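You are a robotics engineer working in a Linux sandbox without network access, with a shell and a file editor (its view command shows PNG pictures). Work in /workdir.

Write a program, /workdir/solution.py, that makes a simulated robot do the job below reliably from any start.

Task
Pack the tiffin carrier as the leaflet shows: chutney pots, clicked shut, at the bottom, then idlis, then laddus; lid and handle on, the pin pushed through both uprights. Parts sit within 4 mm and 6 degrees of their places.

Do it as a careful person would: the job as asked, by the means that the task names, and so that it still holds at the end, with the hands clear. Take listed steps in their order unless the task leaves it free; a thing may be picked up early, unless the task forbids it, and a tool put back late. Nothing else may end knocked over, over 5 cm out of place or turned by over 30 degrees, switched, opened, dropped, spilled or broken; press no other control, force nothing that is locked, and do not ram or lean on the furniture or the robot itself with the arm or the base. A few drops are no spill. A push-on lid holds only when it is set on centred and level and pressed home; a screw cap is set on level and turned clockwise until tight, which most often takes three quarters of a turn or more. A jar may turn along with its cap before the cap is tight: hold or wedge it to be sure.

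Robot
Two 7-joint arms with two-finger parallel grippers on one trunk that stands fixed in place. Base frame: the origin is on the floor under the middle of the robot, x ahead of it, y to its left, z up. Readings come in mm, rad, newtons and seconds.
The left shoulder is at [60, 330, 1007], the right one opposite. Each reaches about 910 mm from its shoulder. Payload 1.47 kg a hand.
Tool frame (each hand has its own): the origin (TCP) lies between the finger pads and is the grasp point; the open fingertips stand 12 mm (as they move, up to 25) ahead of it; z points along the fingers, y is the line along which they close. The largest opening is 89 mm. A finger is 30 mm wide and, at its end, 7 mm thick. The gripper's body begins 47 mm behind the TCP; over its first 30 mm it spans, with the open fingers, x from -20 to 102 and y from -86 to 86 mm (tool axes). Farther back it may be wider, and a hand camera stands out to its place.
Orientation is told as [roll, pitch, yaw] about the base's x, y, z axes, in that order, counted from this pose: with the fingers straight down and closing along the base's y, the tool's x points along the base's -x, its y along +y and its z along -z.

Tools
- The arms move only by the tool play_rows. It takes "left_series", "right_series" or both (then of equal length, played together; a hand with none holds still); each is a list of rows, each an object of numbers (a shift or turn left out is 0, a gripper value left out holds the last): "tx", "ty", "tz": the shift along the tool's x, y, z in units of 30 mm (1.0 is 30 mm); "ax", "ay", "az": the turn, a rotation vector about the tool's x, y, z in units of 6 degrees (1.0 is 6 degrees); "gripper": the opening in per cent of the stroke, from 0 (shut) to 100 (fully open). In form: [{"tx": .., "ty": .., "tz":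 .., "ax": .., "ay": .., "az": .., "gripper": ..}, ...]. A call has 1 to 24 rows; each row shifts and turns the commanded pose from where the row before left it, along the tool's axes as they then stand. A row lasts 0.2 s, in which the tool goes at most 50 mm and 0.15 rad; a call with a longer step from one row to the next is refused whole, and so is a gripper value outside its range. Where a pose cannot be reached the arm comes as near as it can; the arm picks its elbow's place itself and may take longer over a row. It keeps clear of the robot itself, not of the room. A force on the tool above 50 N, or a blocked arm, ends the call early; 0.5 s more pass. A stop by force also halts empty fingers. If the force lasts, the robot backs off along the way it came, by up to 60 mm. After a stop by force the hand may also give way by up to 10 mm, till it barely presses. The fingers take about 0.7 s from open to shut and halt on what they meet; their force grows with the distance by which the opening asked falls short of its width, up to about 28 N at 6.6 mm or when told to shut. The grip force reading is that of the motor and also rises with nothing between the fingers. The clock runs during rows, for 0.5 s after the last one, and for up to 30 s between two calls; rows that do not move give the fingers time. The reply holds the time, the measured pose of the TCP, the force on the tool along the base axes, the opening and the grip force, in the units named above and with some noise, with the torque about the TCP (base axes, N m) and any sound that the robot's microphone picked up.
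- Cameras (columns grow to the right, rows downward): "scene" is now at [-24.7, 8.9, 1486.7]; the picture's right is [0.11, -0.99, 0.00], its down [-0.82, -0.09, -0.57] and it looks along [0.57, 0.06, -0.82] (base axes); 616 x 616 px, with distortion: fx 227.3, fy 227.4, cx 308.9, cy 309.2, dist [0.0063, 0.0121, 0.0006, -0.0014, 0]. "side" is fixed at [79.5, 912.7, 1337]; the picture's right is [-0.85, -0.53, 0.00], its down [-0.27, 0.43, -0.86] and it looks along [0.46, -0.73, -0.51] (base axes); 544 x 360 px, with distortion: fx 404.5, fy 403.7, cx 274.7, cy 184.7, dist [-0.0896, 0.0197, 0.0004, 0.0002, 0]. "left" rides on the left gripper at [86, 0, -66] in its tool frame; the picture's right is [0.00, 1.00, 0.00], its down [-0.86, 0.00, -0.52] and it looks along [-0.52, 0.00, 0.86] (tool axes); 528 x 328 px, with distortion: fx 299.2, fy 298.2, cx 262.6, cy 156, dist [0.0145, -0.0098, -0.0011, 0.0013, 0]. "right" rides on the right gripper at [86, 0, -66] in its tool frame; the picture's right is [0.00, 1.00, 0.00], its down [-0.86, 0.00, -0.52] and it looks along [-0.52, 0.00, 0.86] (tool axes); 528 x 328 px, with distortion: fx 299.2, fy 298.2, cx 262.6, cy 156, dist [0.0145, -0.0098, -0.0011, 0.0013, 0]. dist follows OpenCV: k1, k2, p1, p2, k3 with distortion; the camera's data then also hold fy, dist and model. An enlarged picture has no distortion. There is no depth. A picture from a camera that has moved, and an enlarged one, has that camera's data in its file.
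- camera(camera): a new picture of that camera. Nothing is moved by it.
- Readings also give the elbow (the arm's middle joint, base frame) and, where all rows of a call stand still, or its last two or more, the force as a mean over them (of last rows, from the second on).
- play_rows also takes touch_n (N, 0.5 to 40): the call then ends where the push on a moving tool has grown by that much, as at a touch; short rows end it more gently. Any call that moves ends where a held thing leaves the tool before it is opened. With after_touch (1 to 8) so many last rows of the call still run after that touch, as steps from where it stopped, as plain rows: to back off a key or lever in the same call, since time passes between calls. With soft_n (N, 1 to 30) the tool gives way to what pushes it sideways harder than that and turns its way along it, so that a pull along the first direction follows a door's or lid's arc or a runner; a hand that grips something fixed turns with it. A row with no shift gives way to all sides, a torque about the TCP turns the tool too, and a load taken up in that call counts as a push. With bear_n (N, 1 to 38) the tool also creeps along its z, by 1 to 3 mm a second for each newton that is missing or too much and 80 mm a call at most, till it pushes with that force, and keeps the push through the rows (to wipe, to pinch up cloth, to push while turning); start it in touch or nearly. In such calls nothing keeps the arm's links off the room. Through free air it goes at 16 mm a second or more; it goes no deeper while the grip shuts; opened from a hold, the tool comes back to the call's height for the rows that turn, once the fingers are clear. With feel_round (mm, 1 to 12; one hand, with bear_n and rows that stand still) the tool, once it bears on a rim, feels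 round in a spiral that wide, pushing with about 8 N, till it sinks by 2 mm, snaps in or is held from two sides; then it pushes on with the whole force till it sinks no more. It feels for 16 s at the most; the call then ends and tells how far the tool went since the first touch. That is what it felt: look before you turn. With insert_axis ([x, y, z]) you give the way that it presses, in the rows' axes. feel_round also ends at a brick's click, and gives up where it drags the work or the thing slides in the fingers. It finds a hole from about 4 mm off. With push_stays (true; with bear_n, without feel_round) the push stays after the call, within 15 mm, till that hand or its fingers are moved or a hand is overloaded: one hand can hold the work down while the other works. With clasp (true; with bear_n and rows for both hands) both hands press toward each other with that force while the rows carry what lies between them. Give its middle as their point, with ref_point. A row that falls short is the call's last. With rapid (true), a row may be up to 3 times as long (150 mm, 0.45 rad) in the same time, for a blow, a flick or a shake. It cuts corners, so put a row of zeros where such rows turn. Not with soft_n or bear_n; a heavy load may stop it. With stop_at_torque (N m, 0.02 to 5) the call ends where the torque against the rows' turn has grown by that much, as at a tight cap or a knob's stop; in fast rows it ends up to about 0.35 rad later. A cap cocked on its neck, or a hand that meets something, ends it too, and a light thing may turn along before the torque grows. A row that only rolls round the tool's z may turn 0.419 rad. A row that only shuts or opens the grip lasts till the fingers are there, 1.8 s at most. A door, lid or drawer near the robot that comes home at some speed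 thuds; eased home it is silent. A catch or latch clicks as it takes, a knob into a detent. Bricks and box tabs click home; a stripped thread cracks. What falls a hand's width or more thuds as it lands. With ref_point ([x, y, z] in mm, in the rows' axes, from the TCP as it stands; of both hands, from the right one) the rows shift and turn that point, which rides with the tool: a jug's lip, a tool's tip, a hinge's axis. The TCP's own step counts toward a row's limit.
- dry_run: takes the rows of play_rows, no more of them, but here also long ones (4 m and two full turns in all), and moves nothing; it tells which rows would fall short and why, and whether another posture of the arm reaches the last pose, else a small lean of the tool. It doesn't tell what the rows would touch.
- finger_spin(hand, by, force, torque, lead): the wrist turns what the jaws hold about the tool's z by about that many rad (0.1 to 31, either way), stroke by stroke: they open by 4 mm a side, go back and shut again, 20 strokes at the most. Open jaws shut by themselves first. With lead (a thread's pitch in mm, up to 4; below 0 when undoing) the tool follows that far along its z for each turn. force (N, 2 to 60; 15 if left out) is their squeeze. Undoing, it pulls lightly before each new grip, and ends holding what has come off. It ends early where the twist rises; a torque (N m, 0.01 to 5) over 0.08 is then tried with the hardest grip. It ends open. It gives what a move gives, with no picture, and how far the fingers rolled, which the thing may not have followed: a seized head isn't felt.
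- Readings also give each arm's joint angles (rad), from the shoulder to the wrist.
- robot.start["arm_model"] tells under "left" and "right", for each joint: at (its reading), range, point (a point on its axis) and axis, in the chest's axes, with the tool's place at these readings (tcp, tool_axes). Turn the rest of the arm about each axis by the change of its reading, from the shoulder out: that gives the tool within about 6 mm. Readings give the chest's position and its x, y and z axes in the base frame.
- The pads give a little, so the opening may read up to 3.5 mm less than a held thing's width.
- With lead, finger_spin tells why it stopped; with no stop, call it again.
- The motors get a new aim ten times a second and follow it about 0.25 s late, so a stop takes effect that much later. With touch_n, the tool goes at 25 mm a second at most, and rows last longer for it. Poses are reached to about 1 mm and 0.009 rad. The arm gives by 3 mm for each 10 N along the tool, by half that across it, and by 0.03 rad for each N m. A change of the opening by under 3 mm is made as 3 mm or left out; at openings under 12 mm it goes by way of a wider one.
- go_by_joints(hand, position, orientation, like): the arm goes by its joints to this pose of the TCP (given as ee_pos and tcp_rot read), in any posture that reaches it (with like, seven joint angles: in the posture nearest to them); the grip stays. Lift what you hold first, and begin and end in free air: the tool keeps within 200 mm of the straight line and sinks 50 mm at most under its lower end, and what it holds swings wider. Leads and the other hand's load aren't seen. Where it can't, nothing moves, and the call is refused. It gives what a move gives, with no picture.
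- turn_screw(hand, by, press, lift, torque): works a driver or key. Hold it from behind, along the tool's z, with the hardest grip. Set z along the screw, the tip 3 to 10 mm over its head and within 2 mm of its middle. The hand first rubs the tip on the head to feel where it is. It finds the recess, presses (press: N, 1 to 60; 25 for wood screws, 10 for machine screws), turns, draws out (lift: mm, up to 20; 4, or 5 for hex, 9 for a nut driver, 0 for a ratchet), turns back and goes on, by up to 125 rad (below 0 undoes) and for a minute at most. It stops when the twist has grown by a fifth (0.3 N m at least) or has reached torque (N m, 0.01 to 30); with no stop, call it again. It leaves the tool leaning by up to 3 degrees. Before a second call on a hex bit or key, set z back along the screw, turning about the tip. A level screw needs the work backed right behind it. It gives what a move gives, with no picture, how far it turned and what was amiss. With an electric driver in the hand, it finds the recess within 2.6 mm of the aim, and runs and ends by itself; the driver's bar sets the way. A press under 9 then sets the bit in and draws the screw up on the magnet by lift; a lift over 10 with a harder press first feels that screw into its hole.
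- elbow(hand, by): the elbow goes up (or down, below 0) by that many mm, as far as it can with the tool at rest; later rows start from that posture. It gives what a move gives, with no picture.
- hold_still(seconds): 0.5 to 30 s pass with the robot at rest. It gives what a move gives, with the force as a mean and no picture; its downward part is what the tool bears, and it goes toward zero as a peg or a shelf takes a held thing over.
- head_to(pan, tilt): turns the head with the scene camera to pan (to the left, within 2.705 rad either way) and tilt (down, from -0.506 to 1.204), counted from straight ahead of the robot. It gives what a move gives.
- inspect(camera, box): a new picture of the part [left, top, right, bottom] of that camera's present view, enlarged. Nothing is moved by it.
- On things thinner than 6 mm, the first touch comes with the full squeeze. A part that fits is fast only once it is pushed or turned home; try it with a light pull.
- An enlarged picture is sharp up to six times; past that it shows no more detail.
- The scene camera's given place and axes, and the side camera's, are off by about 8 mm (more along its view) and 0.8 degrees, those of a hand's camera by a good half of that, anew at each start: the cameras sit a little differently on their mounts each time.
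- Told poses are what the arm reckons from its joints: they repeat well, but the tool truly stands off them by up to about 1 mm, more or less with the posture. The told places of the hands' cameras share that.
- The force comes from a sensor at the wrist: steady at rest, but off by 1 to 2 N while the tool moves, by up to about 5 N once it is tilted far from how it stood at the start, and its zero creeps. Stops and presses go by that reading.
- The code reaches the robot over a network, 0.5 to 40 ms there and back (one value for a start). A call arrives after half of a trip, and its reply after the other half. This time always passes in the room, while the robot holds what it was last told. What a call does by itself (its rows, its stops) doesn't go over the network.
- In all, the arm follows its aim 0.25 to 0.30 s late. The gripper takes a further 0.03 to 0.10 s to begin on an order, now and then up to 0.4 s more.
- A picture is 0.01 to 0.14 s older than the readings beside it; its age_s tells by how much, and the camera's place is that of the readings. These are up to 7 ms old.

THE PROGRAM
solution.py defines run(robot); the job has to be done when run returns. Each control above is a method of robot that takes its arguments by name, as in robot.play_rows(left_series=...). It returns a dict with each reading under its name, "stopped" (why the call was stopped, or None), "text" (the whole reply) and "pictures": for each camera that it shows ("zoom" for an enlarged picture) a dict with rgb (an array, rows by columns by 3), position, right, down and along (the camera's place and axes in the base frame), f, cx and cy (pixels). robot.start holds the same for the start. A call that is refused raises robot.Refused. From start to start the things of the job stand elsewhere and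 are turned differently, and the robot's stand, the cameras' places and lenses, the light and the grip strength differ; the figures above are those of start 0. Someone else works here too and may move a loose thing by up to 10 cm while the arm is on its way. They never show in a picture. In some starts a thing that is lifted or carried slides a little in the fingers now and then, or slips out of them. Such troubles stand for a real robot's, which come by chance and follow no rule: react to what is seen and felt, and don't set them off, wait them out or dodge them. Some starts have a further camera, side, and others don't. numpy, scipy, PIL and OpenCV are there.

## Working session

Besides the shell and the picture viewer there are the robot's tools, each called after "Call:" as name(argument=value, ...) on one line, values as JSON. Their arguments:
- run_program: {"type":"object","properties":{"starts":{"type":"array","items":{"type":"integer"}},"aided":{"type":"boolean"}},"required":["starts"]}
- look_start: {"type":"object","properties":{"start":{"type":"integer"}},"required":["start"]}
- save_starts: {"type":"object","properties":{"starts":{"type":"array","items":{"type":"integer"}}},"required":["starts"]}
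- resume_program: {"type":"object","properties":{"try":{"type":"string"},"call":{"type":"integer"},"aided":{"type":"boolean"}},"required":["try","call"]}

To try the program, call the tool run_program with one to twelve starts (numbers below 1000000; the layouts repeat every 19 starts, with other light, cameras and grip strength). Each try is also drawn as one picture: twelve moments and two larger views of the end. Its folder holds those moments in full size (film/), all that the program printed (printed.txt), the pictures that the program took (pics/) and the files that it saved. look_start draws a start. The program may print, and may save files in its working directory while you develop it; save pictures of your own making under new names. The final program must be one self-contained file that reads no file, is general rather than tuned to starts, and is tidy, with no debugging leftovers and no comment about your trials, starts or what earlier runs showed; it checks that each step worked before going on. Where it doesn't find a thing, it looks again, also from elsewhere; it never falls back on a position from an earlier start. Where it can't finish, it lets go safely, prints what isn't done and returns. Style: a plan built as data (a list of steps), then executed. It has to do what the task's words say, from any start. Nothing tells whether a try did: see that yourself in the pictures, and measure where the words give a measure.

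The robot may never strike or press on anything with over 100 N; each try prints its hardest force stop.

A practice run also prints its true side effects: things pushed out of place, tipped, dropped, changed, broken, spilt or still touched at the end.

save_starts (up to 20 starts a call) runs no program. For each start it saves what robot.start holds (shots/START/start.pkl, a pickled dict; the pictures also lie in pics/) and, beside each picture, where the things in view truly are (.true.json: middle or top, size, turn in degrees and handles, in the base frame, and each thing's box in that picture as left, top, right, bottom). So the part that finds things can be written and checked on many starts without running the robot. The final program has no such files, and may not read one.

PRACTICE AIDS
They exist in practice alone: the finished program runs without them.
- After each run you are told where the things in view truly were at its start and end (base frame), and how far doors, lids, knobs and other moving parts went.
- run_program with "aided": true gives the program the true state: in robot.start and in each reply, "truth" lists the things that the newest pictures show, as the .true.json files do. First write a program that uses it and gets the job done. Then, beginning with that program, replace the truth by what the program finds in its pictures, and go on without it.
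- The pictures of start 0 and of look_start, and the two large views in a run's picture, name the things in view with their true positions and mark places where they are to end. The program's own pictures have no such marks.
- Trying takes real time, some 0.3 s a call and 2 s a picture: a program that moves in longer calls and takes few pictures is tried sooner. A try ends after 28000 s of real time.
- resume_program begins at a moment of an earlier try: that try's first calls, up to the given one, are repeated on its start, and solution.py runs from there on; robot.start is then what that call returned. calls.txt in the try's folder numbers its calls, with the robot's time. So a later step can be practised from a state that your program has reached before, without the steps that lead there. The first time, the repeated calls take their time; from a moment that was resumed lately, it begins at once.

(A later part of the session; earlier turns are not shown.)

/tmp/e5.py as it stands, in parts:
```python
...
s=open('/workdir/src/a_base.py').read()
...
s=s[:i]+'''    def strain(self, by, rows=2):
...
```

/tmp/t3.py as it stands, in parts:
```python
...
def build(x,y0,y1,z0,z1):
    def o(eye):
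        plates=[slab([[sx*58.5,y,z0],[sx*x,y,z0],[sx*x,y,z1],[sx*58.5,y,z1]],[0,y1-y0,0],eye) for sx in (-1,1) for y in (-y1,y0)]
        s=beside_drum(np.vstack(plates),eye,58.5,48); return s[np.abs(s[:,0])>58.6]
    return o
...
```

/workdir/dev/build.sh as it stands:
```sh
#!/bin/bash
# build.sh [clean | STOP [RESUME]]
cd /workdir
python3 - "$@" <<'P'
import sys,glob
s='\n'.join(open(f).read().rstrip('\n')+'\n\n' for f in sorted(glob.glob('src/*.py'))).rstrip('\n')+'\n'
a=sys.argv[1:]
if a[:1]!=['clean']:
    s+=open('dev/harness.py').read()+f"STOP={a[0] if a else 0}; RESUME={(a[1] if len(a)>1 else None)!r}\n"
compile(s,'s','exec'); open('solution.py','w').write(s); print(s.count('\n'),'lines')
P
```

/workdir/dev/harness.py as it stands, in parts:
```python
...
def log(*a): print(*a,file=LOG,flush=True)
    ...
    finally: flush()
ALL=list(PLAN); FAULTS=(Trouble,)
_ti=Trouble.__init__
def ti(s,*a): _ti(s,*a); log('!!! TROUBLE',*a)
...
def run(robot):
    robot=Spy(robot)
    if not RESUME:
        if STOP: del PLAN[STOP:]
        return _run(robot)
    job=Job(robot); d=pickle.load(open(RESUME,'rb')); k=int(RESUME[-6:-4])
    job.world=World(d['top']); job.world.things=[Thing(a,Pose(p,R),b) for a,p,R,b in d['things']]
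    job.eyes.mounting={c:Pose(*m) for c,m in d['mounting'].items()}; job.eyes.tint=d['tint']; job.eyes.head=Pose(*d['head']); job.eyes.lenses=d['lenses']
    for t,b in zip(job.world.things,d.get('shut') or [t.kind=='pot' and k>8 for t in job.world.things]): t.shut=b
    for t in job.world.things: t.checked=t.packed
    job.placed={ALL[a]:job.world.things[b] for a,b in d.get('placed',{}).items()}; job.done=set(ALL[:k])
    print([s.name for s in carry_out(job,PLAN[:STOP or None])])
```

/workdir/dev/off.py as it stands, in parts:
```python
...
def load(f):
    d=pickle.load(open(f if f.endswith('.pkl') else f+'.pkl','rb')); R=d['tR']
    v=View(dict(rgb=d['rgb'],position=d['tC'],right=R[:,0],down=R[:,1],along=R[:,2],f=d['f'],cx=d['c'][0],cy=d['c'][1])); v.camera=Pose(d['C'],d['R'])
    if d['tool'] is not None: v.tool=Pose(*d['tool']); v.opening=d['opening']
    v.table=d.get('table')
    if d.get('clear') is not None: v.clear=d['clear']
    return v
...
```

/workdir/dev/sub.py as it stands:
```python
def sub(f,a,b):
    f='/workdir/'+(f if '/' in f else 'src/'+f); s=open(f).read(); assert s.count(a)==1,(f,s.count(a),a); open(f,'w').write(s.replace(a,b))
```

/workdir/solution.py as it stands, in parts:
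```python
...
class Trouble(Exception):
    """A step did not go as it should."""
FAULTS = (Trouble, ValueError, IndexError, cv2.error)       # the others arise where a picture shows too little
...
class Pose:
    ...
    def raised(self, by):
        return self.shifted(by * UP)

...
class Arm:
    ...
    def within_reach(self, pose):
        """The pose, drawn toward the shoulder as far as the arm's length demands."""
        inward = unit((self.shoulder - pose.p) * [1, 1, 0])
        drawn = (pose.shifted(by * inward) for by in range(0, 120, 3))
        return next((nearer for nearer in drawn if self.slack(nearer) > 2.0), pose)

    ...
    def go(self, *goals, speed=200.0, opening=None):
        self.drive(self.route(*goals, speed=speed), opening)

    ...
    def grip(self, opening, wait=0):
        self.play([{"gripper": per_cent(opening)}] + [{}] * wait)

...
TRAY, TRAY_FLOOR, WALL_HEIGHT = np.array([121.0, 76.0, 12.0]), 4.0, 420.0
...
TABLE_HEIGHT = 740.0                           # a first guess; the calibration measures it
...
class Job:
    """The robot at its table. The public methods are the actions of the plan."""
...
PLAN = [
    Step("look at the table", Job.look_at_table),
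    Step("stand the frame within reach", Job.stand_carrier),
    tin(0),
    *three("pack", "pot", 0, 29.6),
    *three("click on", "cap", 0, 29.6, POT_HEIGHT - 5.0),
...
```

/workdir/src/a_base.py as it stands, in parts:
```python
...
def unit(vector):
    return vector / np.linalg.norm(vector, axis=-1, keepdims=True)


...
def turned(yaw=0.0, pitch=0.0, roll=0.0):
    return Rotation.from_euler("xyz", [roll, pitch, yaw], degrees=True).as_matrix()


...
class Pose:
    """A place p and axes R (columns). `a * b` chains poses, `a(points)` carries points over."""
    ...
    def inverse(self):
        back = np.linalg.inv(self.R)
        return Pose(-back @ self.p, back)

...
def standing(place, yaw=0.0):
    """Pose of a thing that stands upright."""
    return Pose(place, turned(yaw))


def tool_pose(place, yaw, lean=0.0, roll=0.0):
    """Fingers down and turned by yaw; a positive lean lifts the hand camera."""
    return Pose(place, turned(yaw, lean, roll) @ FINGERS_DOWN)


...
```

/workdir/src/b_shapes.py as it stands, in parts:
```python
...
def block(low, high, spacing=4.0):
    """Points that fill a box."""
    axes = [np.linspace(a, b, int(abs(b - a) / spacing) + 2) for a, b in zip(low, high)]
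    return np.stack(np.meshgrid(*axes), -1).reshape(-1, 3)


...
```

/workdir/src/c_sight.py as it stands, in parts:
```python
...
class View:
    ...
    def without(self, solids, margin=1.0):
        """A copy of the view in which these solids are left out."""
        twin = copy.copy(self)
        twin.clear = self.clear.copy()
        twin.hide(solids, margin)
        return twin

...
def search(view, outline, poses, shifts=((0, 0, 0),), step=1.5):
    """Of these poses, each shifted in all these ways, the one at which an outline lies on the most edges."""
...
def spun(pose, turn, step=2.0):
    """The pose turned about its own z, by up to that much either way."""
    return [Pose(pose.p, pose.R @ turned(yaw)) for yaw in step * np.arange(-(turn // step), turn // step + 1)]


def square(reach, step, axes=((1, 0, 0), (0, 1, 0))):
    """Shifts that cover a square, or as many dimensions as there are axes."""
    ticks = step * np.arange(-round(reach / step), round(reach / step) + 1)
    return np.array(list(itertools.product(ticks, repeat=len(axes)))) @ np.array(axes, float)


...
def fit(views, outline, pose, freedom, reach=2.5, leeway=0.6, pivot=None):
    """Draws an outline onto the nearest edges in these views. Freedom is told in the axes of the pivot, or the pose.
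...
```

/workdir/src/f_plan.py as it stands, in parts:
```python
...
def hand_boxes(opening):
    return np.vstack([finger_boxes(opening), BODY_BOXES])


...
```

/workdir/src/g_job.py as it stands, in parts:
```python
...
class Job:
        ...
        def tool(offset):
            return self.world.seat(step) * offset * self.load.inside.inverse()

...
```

```bash
cd /workdir; ls runs | tail -30; for d in runs/042*/; do echo $d $(grep '^===== 20' $d/log.txt | head -1); done; cat dev/sub.py; cat dev/vw.py; cat dev/off.py; cat dev/lg.sh
```

```text
035_start45
036_start40
037_start40
038_start40
038_start41
039_start40
040_start41
040_start46
040_start47
040_start48
040_start50
040_start51
041_start41
041_start46
041_start48
041_start52
041_start53
041_start54
042_start55
042_start56
042_start57
042_start58
042_start59
042_start61
042_start62
042_start63
042_start64
042_start66
042_start68
042_start70
runs/042_start55/ ===== 20 push the pin through try 0 call 626 t 991.4 cpu 86
runs/042_start56/ ===== 20 push the pin through try 0 call 567 t 870.2 cpu 73
runs/042_start57/
runs/042_start58/ ===== 20 push the pin through try 0 call 970 t 1557.8 cpu 209
runs/042_start59/ ===== 20 push the pin through try 0 call 610 t 979.6 cpu 97
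runs/042_start61/ ===== 20 push the pin through try 0 call 609 t 931.6 cpu 84
runs/042_start62/ ===== 20 push the pin through try 0 call 591 t 935.5 cpu 85
runs/042_start63/
runs/042_start64/ ===== 20 push the pin through try 0 call 581 t 896.7 cpu 83
runs/042_start66/ ===== 20 push the pin through try 0 call 593 t 914.2 cpu 81
runs/042_start68/ ===== 20 push the pin through try 0 call 584 t 917.8 cpu 73
runs/042_start70/ ===== 20 push the pin through try 0 call 609 t 962.9 cpu 93
def sub(f,a,b):
    f='/workdir/'+(f if '/' in f else 'src/'+f); s=open(f).read(); assert s.count(a)==1,(f,s.count(a),a); open(f,'w').write(s.replace(a,b))
exec(open('/workdir/dev/off.py').read())
# vw.py cols scale run:n run:n ...   (n with trailing r = raw)
ims=[]; run=None
for a in sys.argv[3:]:
    if ':' in a: run,a=a.split(':')
    raw=a.endswith('r'); f=f'/workdir/runs/{run}/v/{int(a.rstrip("r")):03d}.pkl'; v=load(f); d=pickle.load(open(f,'rb'))
    g=min(2.5,200/np.percentile(v.rgb,97)); k=float(sys.argv[2])
    im=draw(v,[] if raw else [P[::2] for P in d['fits'].values()],k,g)
    if not raw:
        m=cv2.resize(v.clear,im.shape[1::-1],interpolation=0); im[cv2.morphologyEx(m,cv2.MORPH_GRADIENT,np.ones((2,2)))>0]=(255,0,255)
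    ims.append(label(im,run[-2:]+':'+a))
sheet(ims,int(sys.argv[1])); print(ims[0].shape)
import sys,pickle,glob,json; sys.path.insert(0,'/workdir')
exec(''.join(open(f).read() for f in sorted(glob.glob('/workdir/src/*.py')))+open('/workdir/dev/dbg.py').read())
def load(f):
    d=pickle.load(open(f if f.endswith('.pkl') else f+'.pkl','rb')); R=d['tR']
    v=View(dict(rgb=d['rgb'],position=d['tC'],right=R[:,0],down=R[:,1],along=R[:,2],f=d['f'],cx=d['c'][0],cy=d['c'][1])); v.camera=Pose(d['C'],d['R'])
    if d['tool'] is not None: v.tool=Pose(*d['tool']); v.opening=d['opening']
    v.table=d.get('table')
    if d.get('clear') is not None: v.clear=d['clear']
    return v
def startview(i,c):
    p=pickle.load(open(f'/workdir/shots/{i}/start.pkl','rb'))['pictures'][c]
    K=np.array([[p['f'],0,p['cx']],[0,p['fy'],p['cy']],[0,0,1]]); K2=K.copy(); K2[1,1]=p['f']
    return View(dict(p,rgb=cv2.undistort(p['rgb'],K,p['dist'],None,K2)))
def draw(v,lines,k=2,gain=1.0,col=(0,255,255)):
    im=cv2.resize(np.clip(v.rgb[:,:,::-1]*gain,0,255).astype(np.uint8),None,fx=k,fy=k,interpolation=cv2.INTER_CUBIC)
    for P in lines:
        for q in (v.pixels(np.atleast_2d(P))+.5)*k-.5:
            if abs(q).max()<1e4: cv2.circle(im,tuple(int(a) for a in (q*16).round()),10,col,-1,cv2.LINE_AA,4)
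    return im
def sheet(ims,cols,out='/tmp/a.png'):
    H=max(i.shape[0] for i in ims);W=max(i.shape[1] for i in ims); M=np.zeros((-(-len(ims)//cols)*H,cols*W,3),np.uint8)
    for k,i in enumerate(ims): M[k//cols*H:k//cols*H+i.shape[0],k%cols*W:k%cols*W+i.shape[1]]=i if i.ndim==3 else i[...,None]
    cv2.imwrite(out,M)
def label(im,t):
    im=np.ascontiguousarray(im); cv2.putText(im,str(t),(3,14),0,0.5,(0,255,255),1); return im
def gradn(v,P,Tn,sig=0.8):
    if not hasattr(v,'_g'):
        L=cv2.GaussianBlur(np.log(v.rgb+10),(0,0),sig); v._g=(cv2.Sobel(L,-1,1,0)/8,cv2.Sobel(L,-1,0,1)/8)
    a=v.pixels(P); t=v.pixels(P+Tn)-a; t/=np.linalg.norm(t,axis=-1,keepdims=True); a=a.astype(np.float32)
    gx,gy=(cv2.remap(g,a[...,0],a[...,1],cv2.INTER_LINEAR) for g in v._g)
    return np.sqrt(((gx*t[...,1:]-gy*t[...,:1])**2).mean(-1))
def rzmap(vs,c,rs,zs):
    th=np.radians(np.arange(0,360,3)); out=np.zeros((len(zs),len(rs)))
    for i,z in enumerate(zs):
        P=np.stack([c[0]+np.outer(rs,np.cos(th)),c[1]+np.outer(rs,np.sin(th)),np.full((len(rs),len(th)),z)],-1); T=np.stack([-np.sin(th),np.cos(th),0*th],-1)*.1
        out[i]=sum(np.tanh(gradn(v,P,T)/.05).mean(1) for v in vs)/len(vs)
    return out
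def plane(v,O,ax,ay,w,h,k,gain=1.5,step=5):
    O,ax,ay=map(np.array,(O,ax,ay)); U,V=np.meshgrid(np.arange(w[0],w[1],1/k),np.arange(h[0],h[1],1/k))
    uv=v.pixels(O+U[...,None]*ax+V[...,None]*ay).astype(np.float32)
    im=np.clip(cv2.remap(v.rgb,uv[...,0],uv[...,1],cv2.INTER_CUBIC)[:,:,::-1]*gain,0,255).astype(np.uint8).copy()
    for a in range(int(np.ceil(w[0]/step))*step,int(w[1]),step):
        x=int((a-w[0])*k); cv2.putText(im,str(a),(x-8,im.shape[0]-3),0,.35,(0,255,255))
        for b in range(int(np.ceil(h[0]/step))*step,int(h[1]),step): cv2.circle(im,(x,int((b-h[0])*k)),1,(0,255,255),-1)
    for b in range(int(np.ceil(h[0]/step))*step,int(h[1]),step): cv2.putText(im,str(b),(0,int((b-h[0])*k)+4),0,.35,(0,255,255))
    return im

def show(v,items,k=1,gain=1.0):
    return draw(v,[p(o(p.inverse()(v.camera.p))[::2,:3]) for o,p in items],k,gain)
SETS=sorted(glob.glob('/workdir/runs/013_*'))+['/workdir/runs/012_start22']
import os
NAMES={'frame':'frame','tin':'tin','pot':'pot','idli':'idli','laddu':'laddu','lid':'lid','handle':'handle','pin':'pin'}
def truths(things):
    out=[]
    for t in things:
        k=[n for n in NAMES if n in t['name'].split()]
        if not k: continue
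        k=k[0]; c=np.array([*t['centre'][:2],t['foot_top_z'][0]],float); y=t['yaw']
        if k=='pin': y=y-90; c[2]=t['centre'][2]
        out.append((k,standing(c,y)))
    return out
def calview(d,name,side,cal):
    v=load(f'{d}/{name}'); p,R,z,col=cal[d,side]; v.camera=v.told*Pose(p,R); v.table=col; return v
def hide_fingers(v):
    v.hide([v.tool(block(*b,100)) for b in finger_boxes(v.opening)])
#!/bin/bash
# lg.sh RUN_START fromstep [maxlines]
awk -v s="$2" '/^=====/{on=($2==s)} on' /workdir/runs/$1/log.txt | sed -e 's/  */ /g; s/\[ /[/g; s/ \]/]/g; s/'"'touch_n': "'/T/; s/ tilt 0\.0//; s/ tilt 0$//; s/ share/ sh/' | grep -v ' PIC ' | cut -c1-${4:-170} | head -${3:-60}
```

```bash
cd /workdir; python3 - <<'E'
exec(open('dev/sub.py').read())
sub('dev/harness.py',"ALL=list(PLAN); FAULTS=(Trouble,)\n","""_hv=Job._hover
def hv(s,arm,*a,**k):
    d=s.load and DROP.pop(s.load.thing.kind,None)
    if d is not None and d!='over': arm.go(arm.within_reach(arm.aim.raised(d))); log('DROP'); arm.grip(arm.width+25,wait=3); arm.grip(0,wait=3); raise Trouble('dropped on purpose')
    _hv(s,arm,*a,**k)
    if d=='over': log('DROP'); arm.grip(arm.width+25,wait=3); arm.grip(0,wait=3); raise Trouble('dropped on purpose')
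Job._hover=lambda s,arm,*a,**k: hv(s,arm,*a,**k) if s.load and s.load.thing.kind in DROP else _hv(s,arm,*a,**k)
ALL=list(PLAN); FAULTS=(Trouble,)
""")
sub('dev/harness.py',"    for t in job.world.things: t.checked=t.packed\n","    for t in job.world.things: t.checked=t.packed\n    job.arms[1].ledge=np.array([d['top'][:,1].min(),TABLE_HEIGHT+WALL_HEIGHT])\n")
sub('dev/build.sh','''RESUME={(a[1] if len(a)>1 else None)!r}\\n"''','''RESUME={(a[1] if len(a)>1 and a[1]!='-' else None)!r}; DROP={a[2] if len(a)>2 else {}}\\n"''')
E
dev/build.sh 0 /workdir/runs/042_start56/state20.pkl "{'pin':110}"; tail -1 solution.py; python3 dev/vw.py 2 1.5 042_start56:$(grep -A40 '^===== 20' runs/042_start56/log.txt | grep 'PIC right' | head -1 | cut -d' ' -f1)r
```

```text
2343 lines
STOP=0; RESUME='/workdir/runs/042_start56/state20.pkl'; DROP={'pin':110}
(492, 792, 3)
```

Call:
resume_program(try="042_start56", call=567, aided=true)

```text
start 56: the program ran to its end; ended at 1256 s after 230 calls; force stops 0; side effects: none; picture: runs/043_start56/film.png
truly, at the start (base frame, mm): tiffin carrier frame middle [518.0, 61.0, 830.0], turned -96.0 degrees; tiffin tin middle [571.0, 278.0, 764.0], turned -42.0 degrees; tiffin tin middle [594.0, 496.0, 764.0], turned -110.0 degrees; tiffin tin middle [373.0, 439.0, 764.0], turned 79.0 degrees; green chutney pot middle [427.0, 320.0, 755.0], turned -176.0 degrees; small idli middle [632.0, -108.0, 755.0], turned -113.0 degrees; boondi laddu middle [562.0, -85.0, 761.0], turned -113.0 degrees; green chutney pot middle [441.0, 204.0, 755.0], turned -95.0 degrees; small idli middle [602.0, -179.0, 755.0], turned -113.0 degrees; boondi laddu middle [535.0, -151.0, 761.0], turned -113.0 degrees; green chutney pot middle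 [402.0, 108.0, 755.0], turned -117.0 degrees; small idli middle [572.0, -250.0, 755.0], turned -113.0 degrees; boondi laddu middle [507.0, -218.0, 761.0], turned -113.0 degrees; tiffin lid middle [346.0, -31.0, 749.0], turned 91.0 degrees; tiffin handle middle [398.0, -286.0, 769.0], turned 82.0 degrees; tiffin locking pin middle [327.0, -232.0, 756.0], turned 177.0 degrees
truly, at the end (base frame, mm): tiffin carrier frame middle [519.0, 65.0, 830.0], turned -94.0 degrees; tiffin tin middle [519.0, 63.0, 768.0], turned -93.0 degrees; tiffin tin middle [519.0, 64.0, 856.0], turned -93.0 degrees; tiffin tin middle [519.0, 65.0, 812.0], turned 87.0 degrees; green chutney pot middle [502.0, 38.0, 763.0], turned -119.0 degrees; small idli middle [548.0, 63.0, 803.0], turned 177.0 degrees; boondi laddu middle [543.0, 63.0, 854.0], turned 176.0 degrees; green chutney pot middle [507.0, 88.0, 763.0], turned -144.0 degrees; small idli middle [506.0, 90.0, 803.0], turned -172.0 degrees; boondi laddu middle [508.0, 85.0, 854.0], turned -157.0 degrees; green chutney pot middle [549.0, 62.0, 763.0], turned 48.0 degrees; small idli middle [503.0, 41.0, 803.0], turned -52.0 degrees; boondi laddu middle [506.0, 45.0, 854.0], turned -52.0 degrees; tiffin lid middle [518.0, 64.0, 884.0], turned 133.0 degrees; tiffin handle middle [519.0, 65.0, 923.0], turned -94.0 degrees; tiffin locking pin middle [517.0, 56.0, 901.0], turned 176.0 degrees
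push the pin through: dropped on purpose
push the pin through: the pin does not go through the uprights
push the pin through: the pin does not go through the uprights
push the pin through: the pin has tipped in the fingers
push the pin through: the fingers met something on their way to the pin
[]
```

```bash
cd /workdir; grep -v ' PIC ' runs/043_start56/log.txt | sed -e 's/  */ /g; s/\[ /[/g' | grep -E '=====|!!!|fit (pin|shaft)|plan|short|DROP|CHECK' | cut -c1-200 | head -90
```

```text
===== 20 push the pin through try 0 call 0 t 0 cpu 1
 plan pin [325.6 -306.6 755.6] ('right', array([-91.1, 0. , -10. ]), array([-94.5, 0. , -10. ]), np.float64(3.6)) 0.1 s
 fit pin [325.7 -307. 755.6] yaw 88.7 tilt 0.0 d [0.1 1.2 0. ] sup 0.84 share 0.62 ERR pin [0.4 -0.5 7.6] -88 tilt 90
 short 0.7
DROP
!!! TROUBLE dropped on purpose
===== 20 push the pin through try 1 call 12 t 893.1 cpu 3
 plan pin [322.7 -301.2 755.6] ('right', array([-97.8, -10. , 0. ]), array([-95.2, -10. , 0. ]), np.float64(4.0)) 0.1 s
 fit pin [323.3 -300.8 755.6] yaw 83.2 tilt 0.0 d [0.5 0.4 0. ] sup 0.81 share 0.58 ERR pin [0.1 1.2 11.6] -86 tilt 92
 short -0.0
 fit shaft [497.9 -173.3 901. ] yaw 84.7 tilt 0.7 d [-0. 0. -0.6] sup 0.48 share 0.95 ERR pin [0.8 0.9 10.9] -86 tilt 92
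 fit shaft [498. -172.5 898.8] yaw 84.7 tilt 2.7 d [-0. -0.1 1.5] sup 0.69 share 0.95 ERR pin [0.8 1.6 11.4] -86 tilt 92
 fit pin [496.6 -173.2 901.6] yaw 84.2 tilt 0.1 d [-0.6 0.1 0. ] sup 0.63 share 0.27 ERR pin [0.1 0.9 10.8] -86 tilt 92
 fit shaft [496.5 -173.1 903.1] yaw 84.9 tilt 0.2 d [-0. 0. 0.4] sup 0.50 share 0.94 ERR pin [-0.8 1.1 11.4] -86 tilt 92
 fit shaft [496.5 -172.4 901.2] yaw 84.9 tilt 2.2 d [0. 0. -0.1] sup 0.68 share 0.94 ERR pin [-0.8 1.8 12.1] -86 tilt 92
 fit pin [496.9 -173.1 902.7] yaw 84.8 tilt 0.2 d [0.4 -0. 0. ] sup 0.66 share 0.27 ERR pin [-0.4 1.1 10.5] -86 tilt 92
 fit shaft [497. -172.9 903.1] yaw 85.3 tilt 0.8 d [0. -0. 0.3] sup 0.50 share 0.94 ERR pin [-0.9 1.4 12.1] -86 tilt 93
 fit shaft [497.1 -172.2 901.4] yaw 85.3 tilt 2.6 d [0. 0. -0.2] sup 0.72 share 0.95 ERR pin [-0.9 2. 12.8] -86 tilt 93
 fit pin [498. -173. 902.8] yaw 85.6 tilt 0.3 d [0.2 -0. -0. ] sup 0.48 share 0.28 ERR pin [-0.3 1.3 12.3] -85 tilt 93
 fit shaft [499.5 -171.9 903.2] yaw 85.0 tilt 1.1 d [-0. -0. 0.3] sup 0.48 share 0.93 ERR pin [0. 1.3 12.6] -84 tilt 93
 fit shaft [499.6 -171.2 900.4] yaw 85.0 tilt 3.4 d [-0. -0.1 1.7] sup 0.70 share 0.94 ERR pin [0. 1.9 12.8] -84 tilt 93
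 fit pin [498.2 -171.8 903. ] yaw 84.8 tilt 1.1 d [0.2 -0. 0. ] sup 0.49 share 0.28 ERR pin [-0.1 0.4 13.2] -84 tilt 93
!!! TROUBLE the pin does not go through the uprights
===== 20 push the pin through try 2 call 79 t 991.4 cpu 10
 short -0.2
 plan pin [324.7 -301.4 755.6] ('right', array([-97.5, 0. , 0. ]), array([-94.5, 0. , 0. ]), np.float64(4.1)) 0.1 s
 fit pin [325.3 -301.3 755.6] yaw 83.6 tilt 0.0 d [-1. 0.1 0. ] sup 0.85 share 0.61 ERR pin [0.6 0.8 11.6] -86 tilt 92
 short 0.1
 fit shaft [501. -171.9 901.1] yaw 85.6 tilt 0.6 d [0. -0. -0.9] sup 0.46 share 0.94 ERR pin [-0.2 1.4 11.9] -86 tilt 92
 fit shaft [501.1 -171.2 898.8] yaw 85.6 tilt 2.7 d [-0. -0.1 1. ] sup 0.69 share 0.95 ERR pin [-0.2 2. 12.2] -86 tilt 92
 fit pin [500.5 -171.9 901.9] yaw 85.2 tilt 0.2 d [-1.3 0.1 -0. ] sup 0.64 share 0.37 ERR pin [-0.3 0.3 10.7] -87 tilt 92
 fit shaft [501.2 -172.6 902.4] yaw 85.6 tilt 0.3 d [0. -0. -0.5] sup 0.49 share 0.93 ERR pin [-0.1 0.7 11.8] -86 tilt 92
 fit shaft [501.2 -172. 900.5] yaw 85.6 tilt 2.1 d [-0. -0. 0.3] sup 0.70 share 0.94 ERR pin [-0. 1.2 12.3] -86 tilt 92
 fit pin [501.1 -172.6 902.9] yaw 85.6 tilt 0.3 d [0.7 -0.1 0. ] sup 0.63 share 0.37 ERR pin [-0.2 0.7 11.6] -86 tilt 92
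 fit shaft [502.6 -171.6 901.7] yaw 86.2 tilt 0.8 d [0. 0. -0.4] sup 0.49 share 0.95 ERR pin [-0.6 0.7 11.7] -86 tilt 93
 fit shaft [502.6 -170.9 899.9] yaw 86.2 tilt 2.7 d [0. 0.1 -1. ] sup 0.67 share 0.95 ERR pin [-0.5 1.3 12.4] -86 tilt 93
 fit pin [502.6 -171.6 902. ] yaw 86.2 tilt 0.2 d [-0.7 0. -0. ] sup 0.66 share 0.38 ERR pin [-0.4 0.7 12.3] -86 tilt 93
 fit shaft [501.9 -170.9 902.3] yaw 86.2 tilt 1.2 d [-0. 0. -0.2] sup 0.52 share 0.95 ERR pin [-0.1 0.4 12.8] -85 tilt 93
 fit shaft [501.9 -170.4 900.5] yaw 86.2 tilt 3.0 d [-0. -0. 0.7] sup 0.66 share 0.96 ERR pin [-0.1 0.9 13.4] -85 tilt 93
 fit pin [502. -170.9 902.5] yaw 86.2 tilt 0.8 d [-0.6 0. 0. ] sup 0.65 share 0.38 ERR pin [0. 0.4 12.5] -85 tilt 93
!!! TROUBLE the pin does not go through the uprights
===== 20 push the pin through try 3 call 151 t 1101.6 cpu 16
 short -0.1
 plan pin [325.1 -301.1 755.6] ('right', array([-97.8, -10. , -10. ]), array([-94., -10., -10.]), np.float64(4.3)) 0.1 s
 fit pin [325.5 -300.7 755.6] yaw 83.6 tilt 0.0 d [0.4 1.9 0. ] sup 0.80 share 0.59 ERR pin [-0.1 1.3 11.6] -85 tilt 92
 short 1.4
 fit shaft [502.5 -171.3 902.2] yaw 86.0 tilt 1.1 d [0. 0. -0.2] sup 0.38 share 0.94 ERR pin [-3.2 2. 12.5] -83 tilt 93
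 fit shaft [502.6 -169.9 899.7] yaw 86.0 tilt 5.4 d [0. 0. -0.] sup 0.71 share 0.95 ERR pin [-3.2 3.1 15.7] -83 tilt 93
!!! TROUBLE the pin has tipped in the fingers
===== 20 push the pin through try 4 call 177 t 1151.5 cpu 22
 short 0.4
 plan pin [324.9 -302.3 755.6] ('right', array([-100.7, 0. , -20. ]), array([-94., -0., -20.]), np.float64(4.6)) 0.1 s
 fit pin [325.4 -302. 755.6] yaw 80.7 tilt 0.0 d [0.5 0.3 0. ] sup 0.83 share 0.61 ERR pin [-0.6 1.5 11.6] -86 tilt 92
 short 3.9
!!! TROUBLE the fingers met something on their way to the pin
===== 20 push the pin through try 5 call 194 t 1188.8 cpu 28
 plan pin [324.9 -302.3 755.6] ('right', array([-100.7, 10. , -10. ]), array([-93.9, 10. , -10. ]), np.float64(5.5)) 0.1 s
 fit pin [324.9 -302.7 755.6] yaw 81.0 tilt 0.0 d [0. 1.2 0. ] sup 0.71 share 0.66 ERR pin [-1.4 0.9 11.6] -86 tilt 92
 short 1.5
 fit shaft [503.1 -171.6 901.1] yaw 85.8 tilt 0.1 d [0. -0. -0.7] sup 0.47 share 0.94 ERR pin [2.6 -0.3 10.1] 89 tilt 90
 fit shaft [503.1 -171.8 897.8] yaw 85.8 tilt 1.4 d [0. -0. -0.9] sup 0.68 share 0.95 ERR pin [2.6 -0.5 5. ] 89 tilt 90
 fit pin [502.4 -171.7 901.8] yaw 87.1 tilt 0.1 d [-2.2 0. -0. ] sup 0.66 share 0.43 ERR pin [0.3 -0.3 10.7] 89 tilt 90
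 fit pin [512.5 -18.7 902.1] yaw 86.1 tilt 0.0 d [-0.5 0.5 0. ] sup 0.65 share 0.69 ERR pin [0.6 -0.4 12.1] -90 tilt 90
 CHECK push the pin through seen [-1.1 0.5 0. ] TRUE [73.1 1.4 -12.5] yaw -90.0 tilt 90 
===== 21 clear the hands try 0 call 230 t 1256.1 cpu 33
```

View /workdir/runs/043_start56/film.png

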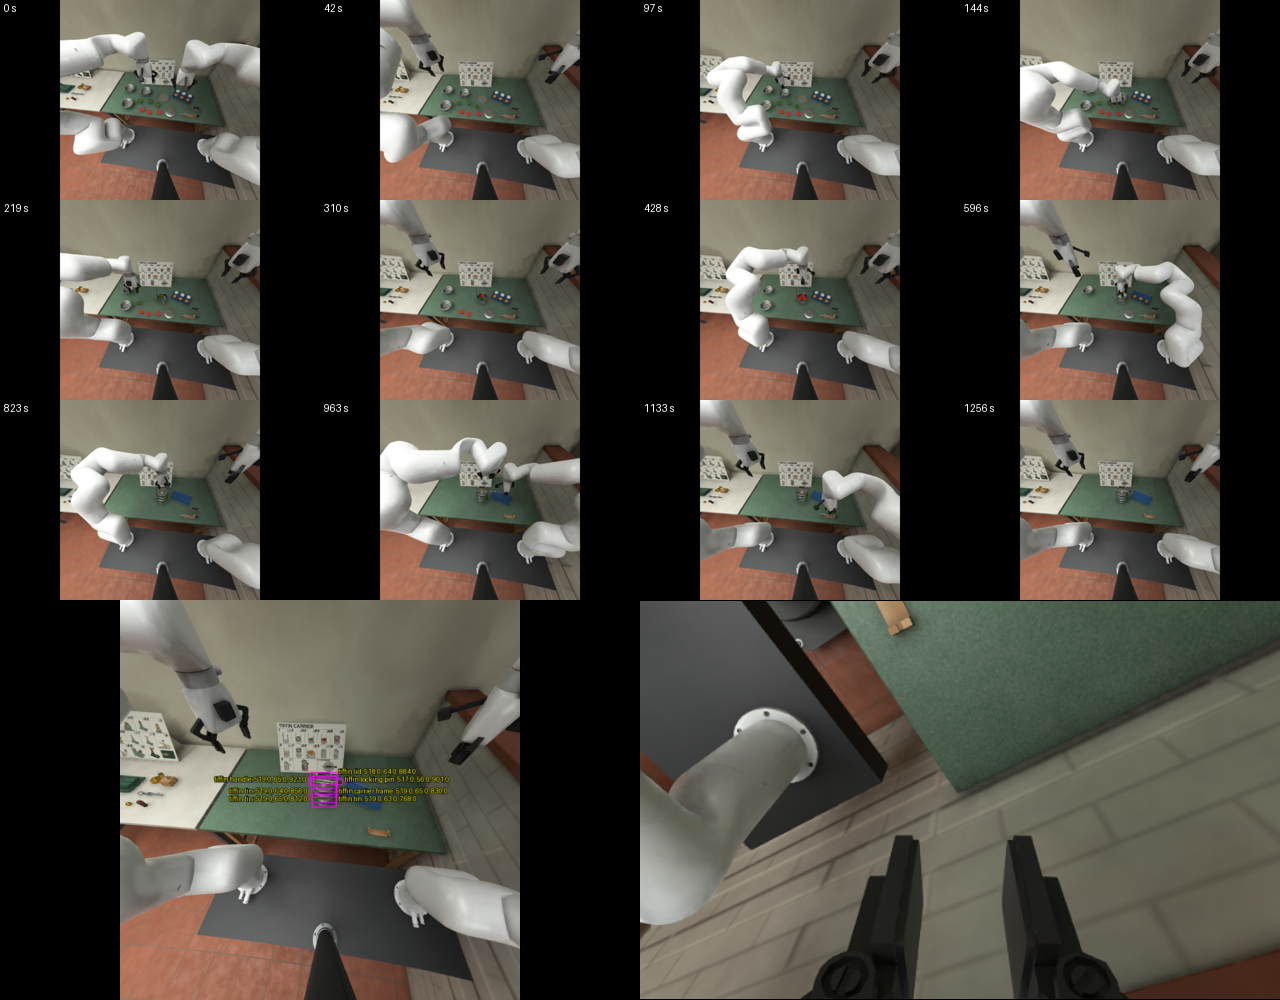

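```bash
cd /workdir; cat > /tmp/p1.py <<'E'
exec(open('/workdir/dev/off.py').read())
import re
np.set_printoptions(precision=1,suppress=True,linewidth=200)
def measure(side,above,pin,tool):
    pin = search(above, shaft_outline, spun(pin, 3.0, 0.5), square(3.0, 0.75, [pin.R[:, 1]]), 0.75)
    level = fit([above], pin_outline, pin, (0.3, 2, 0, 0, 0, 2), 1.5)
    pin=level[0]
    pins = [pin * Pose([0,0,0],turned(pitch=p)) for p in np.arange(-12, 12.1, 0.5)]
    t=search(side, shaft_outline, pins, square(10.0, 1.0, [unit(above.camera.p-pin.p)]),1.0)
    a=fit([side,above], pin_outline, pin, (0.3,0.3,0,0,0,0.3), 1.5)
    b=fit([side,above], pin_outline, t, (3,2,3,0,3,2), 1.5)
    return level,a,b
def pitch(p): return np.degrees(np.arcsin(p.R[2,0]))
for d in sorted(glob.glob('/workdir/runs/'+sys.argv[1])):
    L=open(d+'/log.txt').read().split('\n'); 
    for i,l in enumerate(L):
        if 'fit shaft' in l and 'fit shaft' not in L[i-1]:
            m=re.search(r'\[(.*?)\] yaw (\S+) tilt (\S+) d \[(.*?)\]',l); p=np.array(m[1].split(),float)-np.array(m[4].split(),float); yaw=float(m[2])
            ns=[int(x.split()[0]) for x in L[:i] if 'PIC scene' in x][-1]
            nx=[x for x in L[i:i+40] if 'PIC left' in x or '=====' in x]
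            if not nx or '=====' in nx[0]: continue
            na=int(nx[0].split()[0])
            side,above=load(f'{d}/v/{ns:03d}'),load(f'{d}/v/{na:03d}')
            K=[k for k in pickle.load(open(d+'/kin.pkl','rb'))['calls'] if k['h']=='right' and k['n']<ns][-1]; r=np.degrees(K['rot']); tool=tool_pose(K['p'],r[2],r[1],r[0])
            hand=[tool(block(*c,8.0)) for c in hand_boxes(15)]
            side,above=side.without(hand),above.without(hand)
            T=pickle.load(open(f'{d}/v/{na:03d}.pkl','rb'))['truth']; T=T and (T['things'] if isinstance(T,dict) else T); t=[t for t in T or [] if 'pin' in t['name']]
            level,a,b=measure(side,above,standing(p,yaw),tool)
            print(d[-11:],ns,'level %.2f joint %.2f free %.2f'%(level[1],a[1],b[1]),'knob',level[0].inverse()(b[0].p),'tip',level[0].inverse()(b[0]([162,0,0]))-[162,0,0],'pitch %.1f'%pitch(b[0]),
              t and ('true tilt',t[0]['tilt'],'mid err free',b[0]([74.5,0,0])-t[0]['centre'],'level z %.1f'%(level[0].p[2]-t[0]['centre'][2])))
E
python3 /tmp/p1.py '04[123]*'
```

```text
041_start41 612 level 0.98 joint 0.72 free 0.75 knob [-0.3  0.4 -0.7] tip [-0.3 -0.1  0.6] pitch 0.5 ('true tilt', 90, 'mid err free', array([ 1.8, -0.3, -0.6]), 'level z -0.5')
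041_start46 605 level 0.18 joint 0.35 free 0.46 knob [ 1.3 -2.   1.2] tip [ 1.3 -0.2  4.8] pitch 1.3 ('true tilt', 90, 'mid err free', array([-0. ,  2.7,  1.9]), 'level z -0.9')
041_start48 621 level 0.95 joint 0.64 free 0.76 knob [ 0.6 -0.1  2. ] tip [ 0.6 -0.1  5.3] pitch 1.2 ('true tilt', 90, 'mid err free', array([0.5, 0.4, 3.1]), 'level z -0.5')
041_start52 606 level 0.96 joint 0.75 free 0.74 knob [-0.3  0.1 -0. ] tip [-0.3 -0.  -0.2] pitch -0.1 ('true tilt', 90, 'mid err free', array([-0.4,  0.2, -0.4]), 'level z -0.3')
041_start53 574 level 1.00 joint 0.92 free 0.94 knob [-0.5  0.1  1.6] tip [-0.6 -0.1 -1.1] pitch -0.9 ('true tilt', 89, 'mid err free', array([-1.2,  0.4,  0.6]), 'level z 0.2')
041_start54 595 level 0.93 joint 0.69 free 0.74 knob [ 0.1 -0.1  1.3] tip [ 0.1 -0.   1.5] pitch 0.1 ('true tilt', 90, 'mid err free', array([ 0.2, -0.4,  1.5]), 'level z 0.1')
042_start55 639 level 0.97 joint 0.60 free 0.83 knob [-1.1  0.1 -0.3] tip [-1.1  0.1 -3. ] pitch -1.0 ('true tilt', 90, 'mid err free', array([ 0.1, -1.2, -1.1]), 'level z 0.4')
042_start56 582 level 0.67 joint 0.44 free 0.73 knob [-1.2 -0.1 -1.8] tip [-1.2  0.1 -1.8] pitch 0.0 ('true tilt', 90, 'mid err free', array([-0.3, -1.5, -3.2]), 'level z -1.4')
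042_start58 983 level 0.51 joint 0.46 free 0.84 knob [-2.8  1.5 -2.7] tip [-2.9 -1.4 -1.4] pitch 0.4 ('true tilt', 90, 'mid err free', array([ 1.3, -3.5, -4.2]), 'level z -2.1')
042_start58 996 level 0.37 joint 0.73 free 0.76 knob [ 0.3 -1.7 -1.5] tip [ 0.3 -0.2 -2.6] pitch -0.4 ('true tilt', 90, 'mid err free', array([ 1.9, -0.4, -2.9]), 'level z -0.9')
042_start58 1009 level 0.57 joint 0.28 free 0.77 knob [-0.8 -0.2 -2. ] tip [-0.8  0.  -2.6] pitch -0.2 ('true tilt', 90, 'mid err free', array([ 1.2, -1.4, -2.6]), 'level z -0.3')
042_start58 1021 level 0.33 joint 0.71 free 0.70 knob [-1.4  0.6  1.4] tip [-1.4  0.4  1.7] pitch 0.1 ('true tilt', 91, 'mid err free', array([-0.7, -1.8, -0. ]), 'level z -1.6')
042_start59 623 level 0.97 joint 0.72 free 0.69 knob [ 1.3 -0.1  3.3] tip [ 1.3 -0.1  4.2] pitch 0.3 ('true tilt', 90, 'mid err free', array([-0.2,  0.7,  3.7]), 'level z 0.0')
042_start61 621 level 0.97 joint 0.76 free 0.80 knob [-1.  -0.1  1.2] tip [-1.   0.  -0.7] pitch -0.7 ('true tilt', 90, 'mid err free', array([-1.4, -0.7, -0.9]), 'level z -1.2')
042_start62 604 level 1.00 joint 0.71 free 0.76 knob [0.1 0.1 1.1] tip [ 0.1 -0.   0.5] pitch -0.2 ('true tilt', 90, 'mid err free', array([1.9, 0.1, 0. ]), 'level z -0.8')
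042_start64 594 level 0.96 joint 0.66 free 0.71 knob [-1.4 -0.2  1.8] tip [-1.4  0.1 -0.8] pitch -0.9 ('true tilt', 90, 'mid err free', array([ 0.4, -0.5,  0.7]), 'level z 0.1')
042_start66 605 level 0.49 joint 0.48 free 0.48 knob [1.  0.  1.8] tip [ 1.  -0.   2.2] pitch 0.1 ('true tilt', 90, 'mid err free', array([-0.9,  1.6,  2.2]), 'level z 0.2')
042_start68 597 level 0.62 joint 0.62 free 0.65 knob [-0.8  0.  -0.1] tip [-0.8 -0.   0.4] pitch 0.2 ('true tilt', 90, 'mid err free', array([-0.6, -0.3,  0.7]), 'level z 0.6')
042_start70 621 level 0.43 joint 0.38 free 0.63 knob [-0.1 -1.1 -0.5] tip [-0.1 -0.1 -3.5] pitch -1.1 ('true tilt', 90, 'mid err free', array([-0.5,  1.2, -2.4]), 'level z -0.5')
043_start56 31 level 0.60 joint 0.52 free 0.66 knob [-1.5 -0.1 -1.4] tip [-1.6 -0.1  4.5] pitch 2.1 ('true tilt', 92, 'mid err free', array([-1. , -0.6, -3.1]), 'level z -4.4')
043_start56 43 level 0.68 joint 0.56 free 0.71 knob [-2.1 -0.4 -2.3] tip [-2.2  0.   4. ] pitch 2.2 ('true tilt', 92, 'mid err free', array([-0.4, -1.1, -2.7]), 'level z -3.3')
043_start56 54 level 0.50 joint 0.46 free 0.67 knob [-2.1 -0.1 -2.4] tip [-2.3 -0.2  5.2] pitch 2.7 ('true tilt', 93, 'mid err free', array([-0.4, -0.9, -2.1]), 'level z -3.2')
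043_start56 68 level 0.50 joint 0.41 free 0.66 knob [-1.9 -0.1 -1.9] tip [-2.1 -0.2  7.6] pitch 3.4 ('true tilt', 93, 'mid err free', array([ 0.1, -0.6, -1.6]), 'level z -4.1')
043_start56 104 level 0.64 joint 0.53 free 0.69 knob [-1.8  0.1 -2.7] tip [-1.9 -0.1  3.6] pitch 2.2 ('true tilt', 92, 'mid err free', array([-0.4, -0.4, -2.8]), 'level z -3.0')
043_start56 116 level 0.63 joint 0.55 free 0.69 knob [-1.6 -0.1 -2.4] tip [-1.7 -0.   3.6] pitch 2.1 ('true tilt', 92, 'mid err free', array([-0.2, -1. , -1.7]), 'level z -2.1')
043_start56 128 level 0.65 joint 0.55 free 0.69 knob [-1.5 -0.  -2.4] tip [-1.7 -0.1  4.9] pitch 2.6 ('true tilt', 93, 'mid err free', array([-0.5, -0.9, -1.9]), 'level z -2.9')
043_start56 140 level 0.63 joint 0.50 free 0.69 knob [-1.7  0.  -2.2] tip [-1.9 -0.2  6.1] pitch 3.0 ('true tilt', 93, 'mid err free', array([-0.1, -1.3, -1.9]), 'level z -3.5')
043_start56 213 level 0.66 joint 0.60 free 0.66 knob [-1.2  0.2 -2.8] tip [-1.2  0.1 -3.4] pitch -0.2 ('true tilt', 90, 'mid err free', array([ 0. , -1.4, -3.3]), 'level z -0.2')
```

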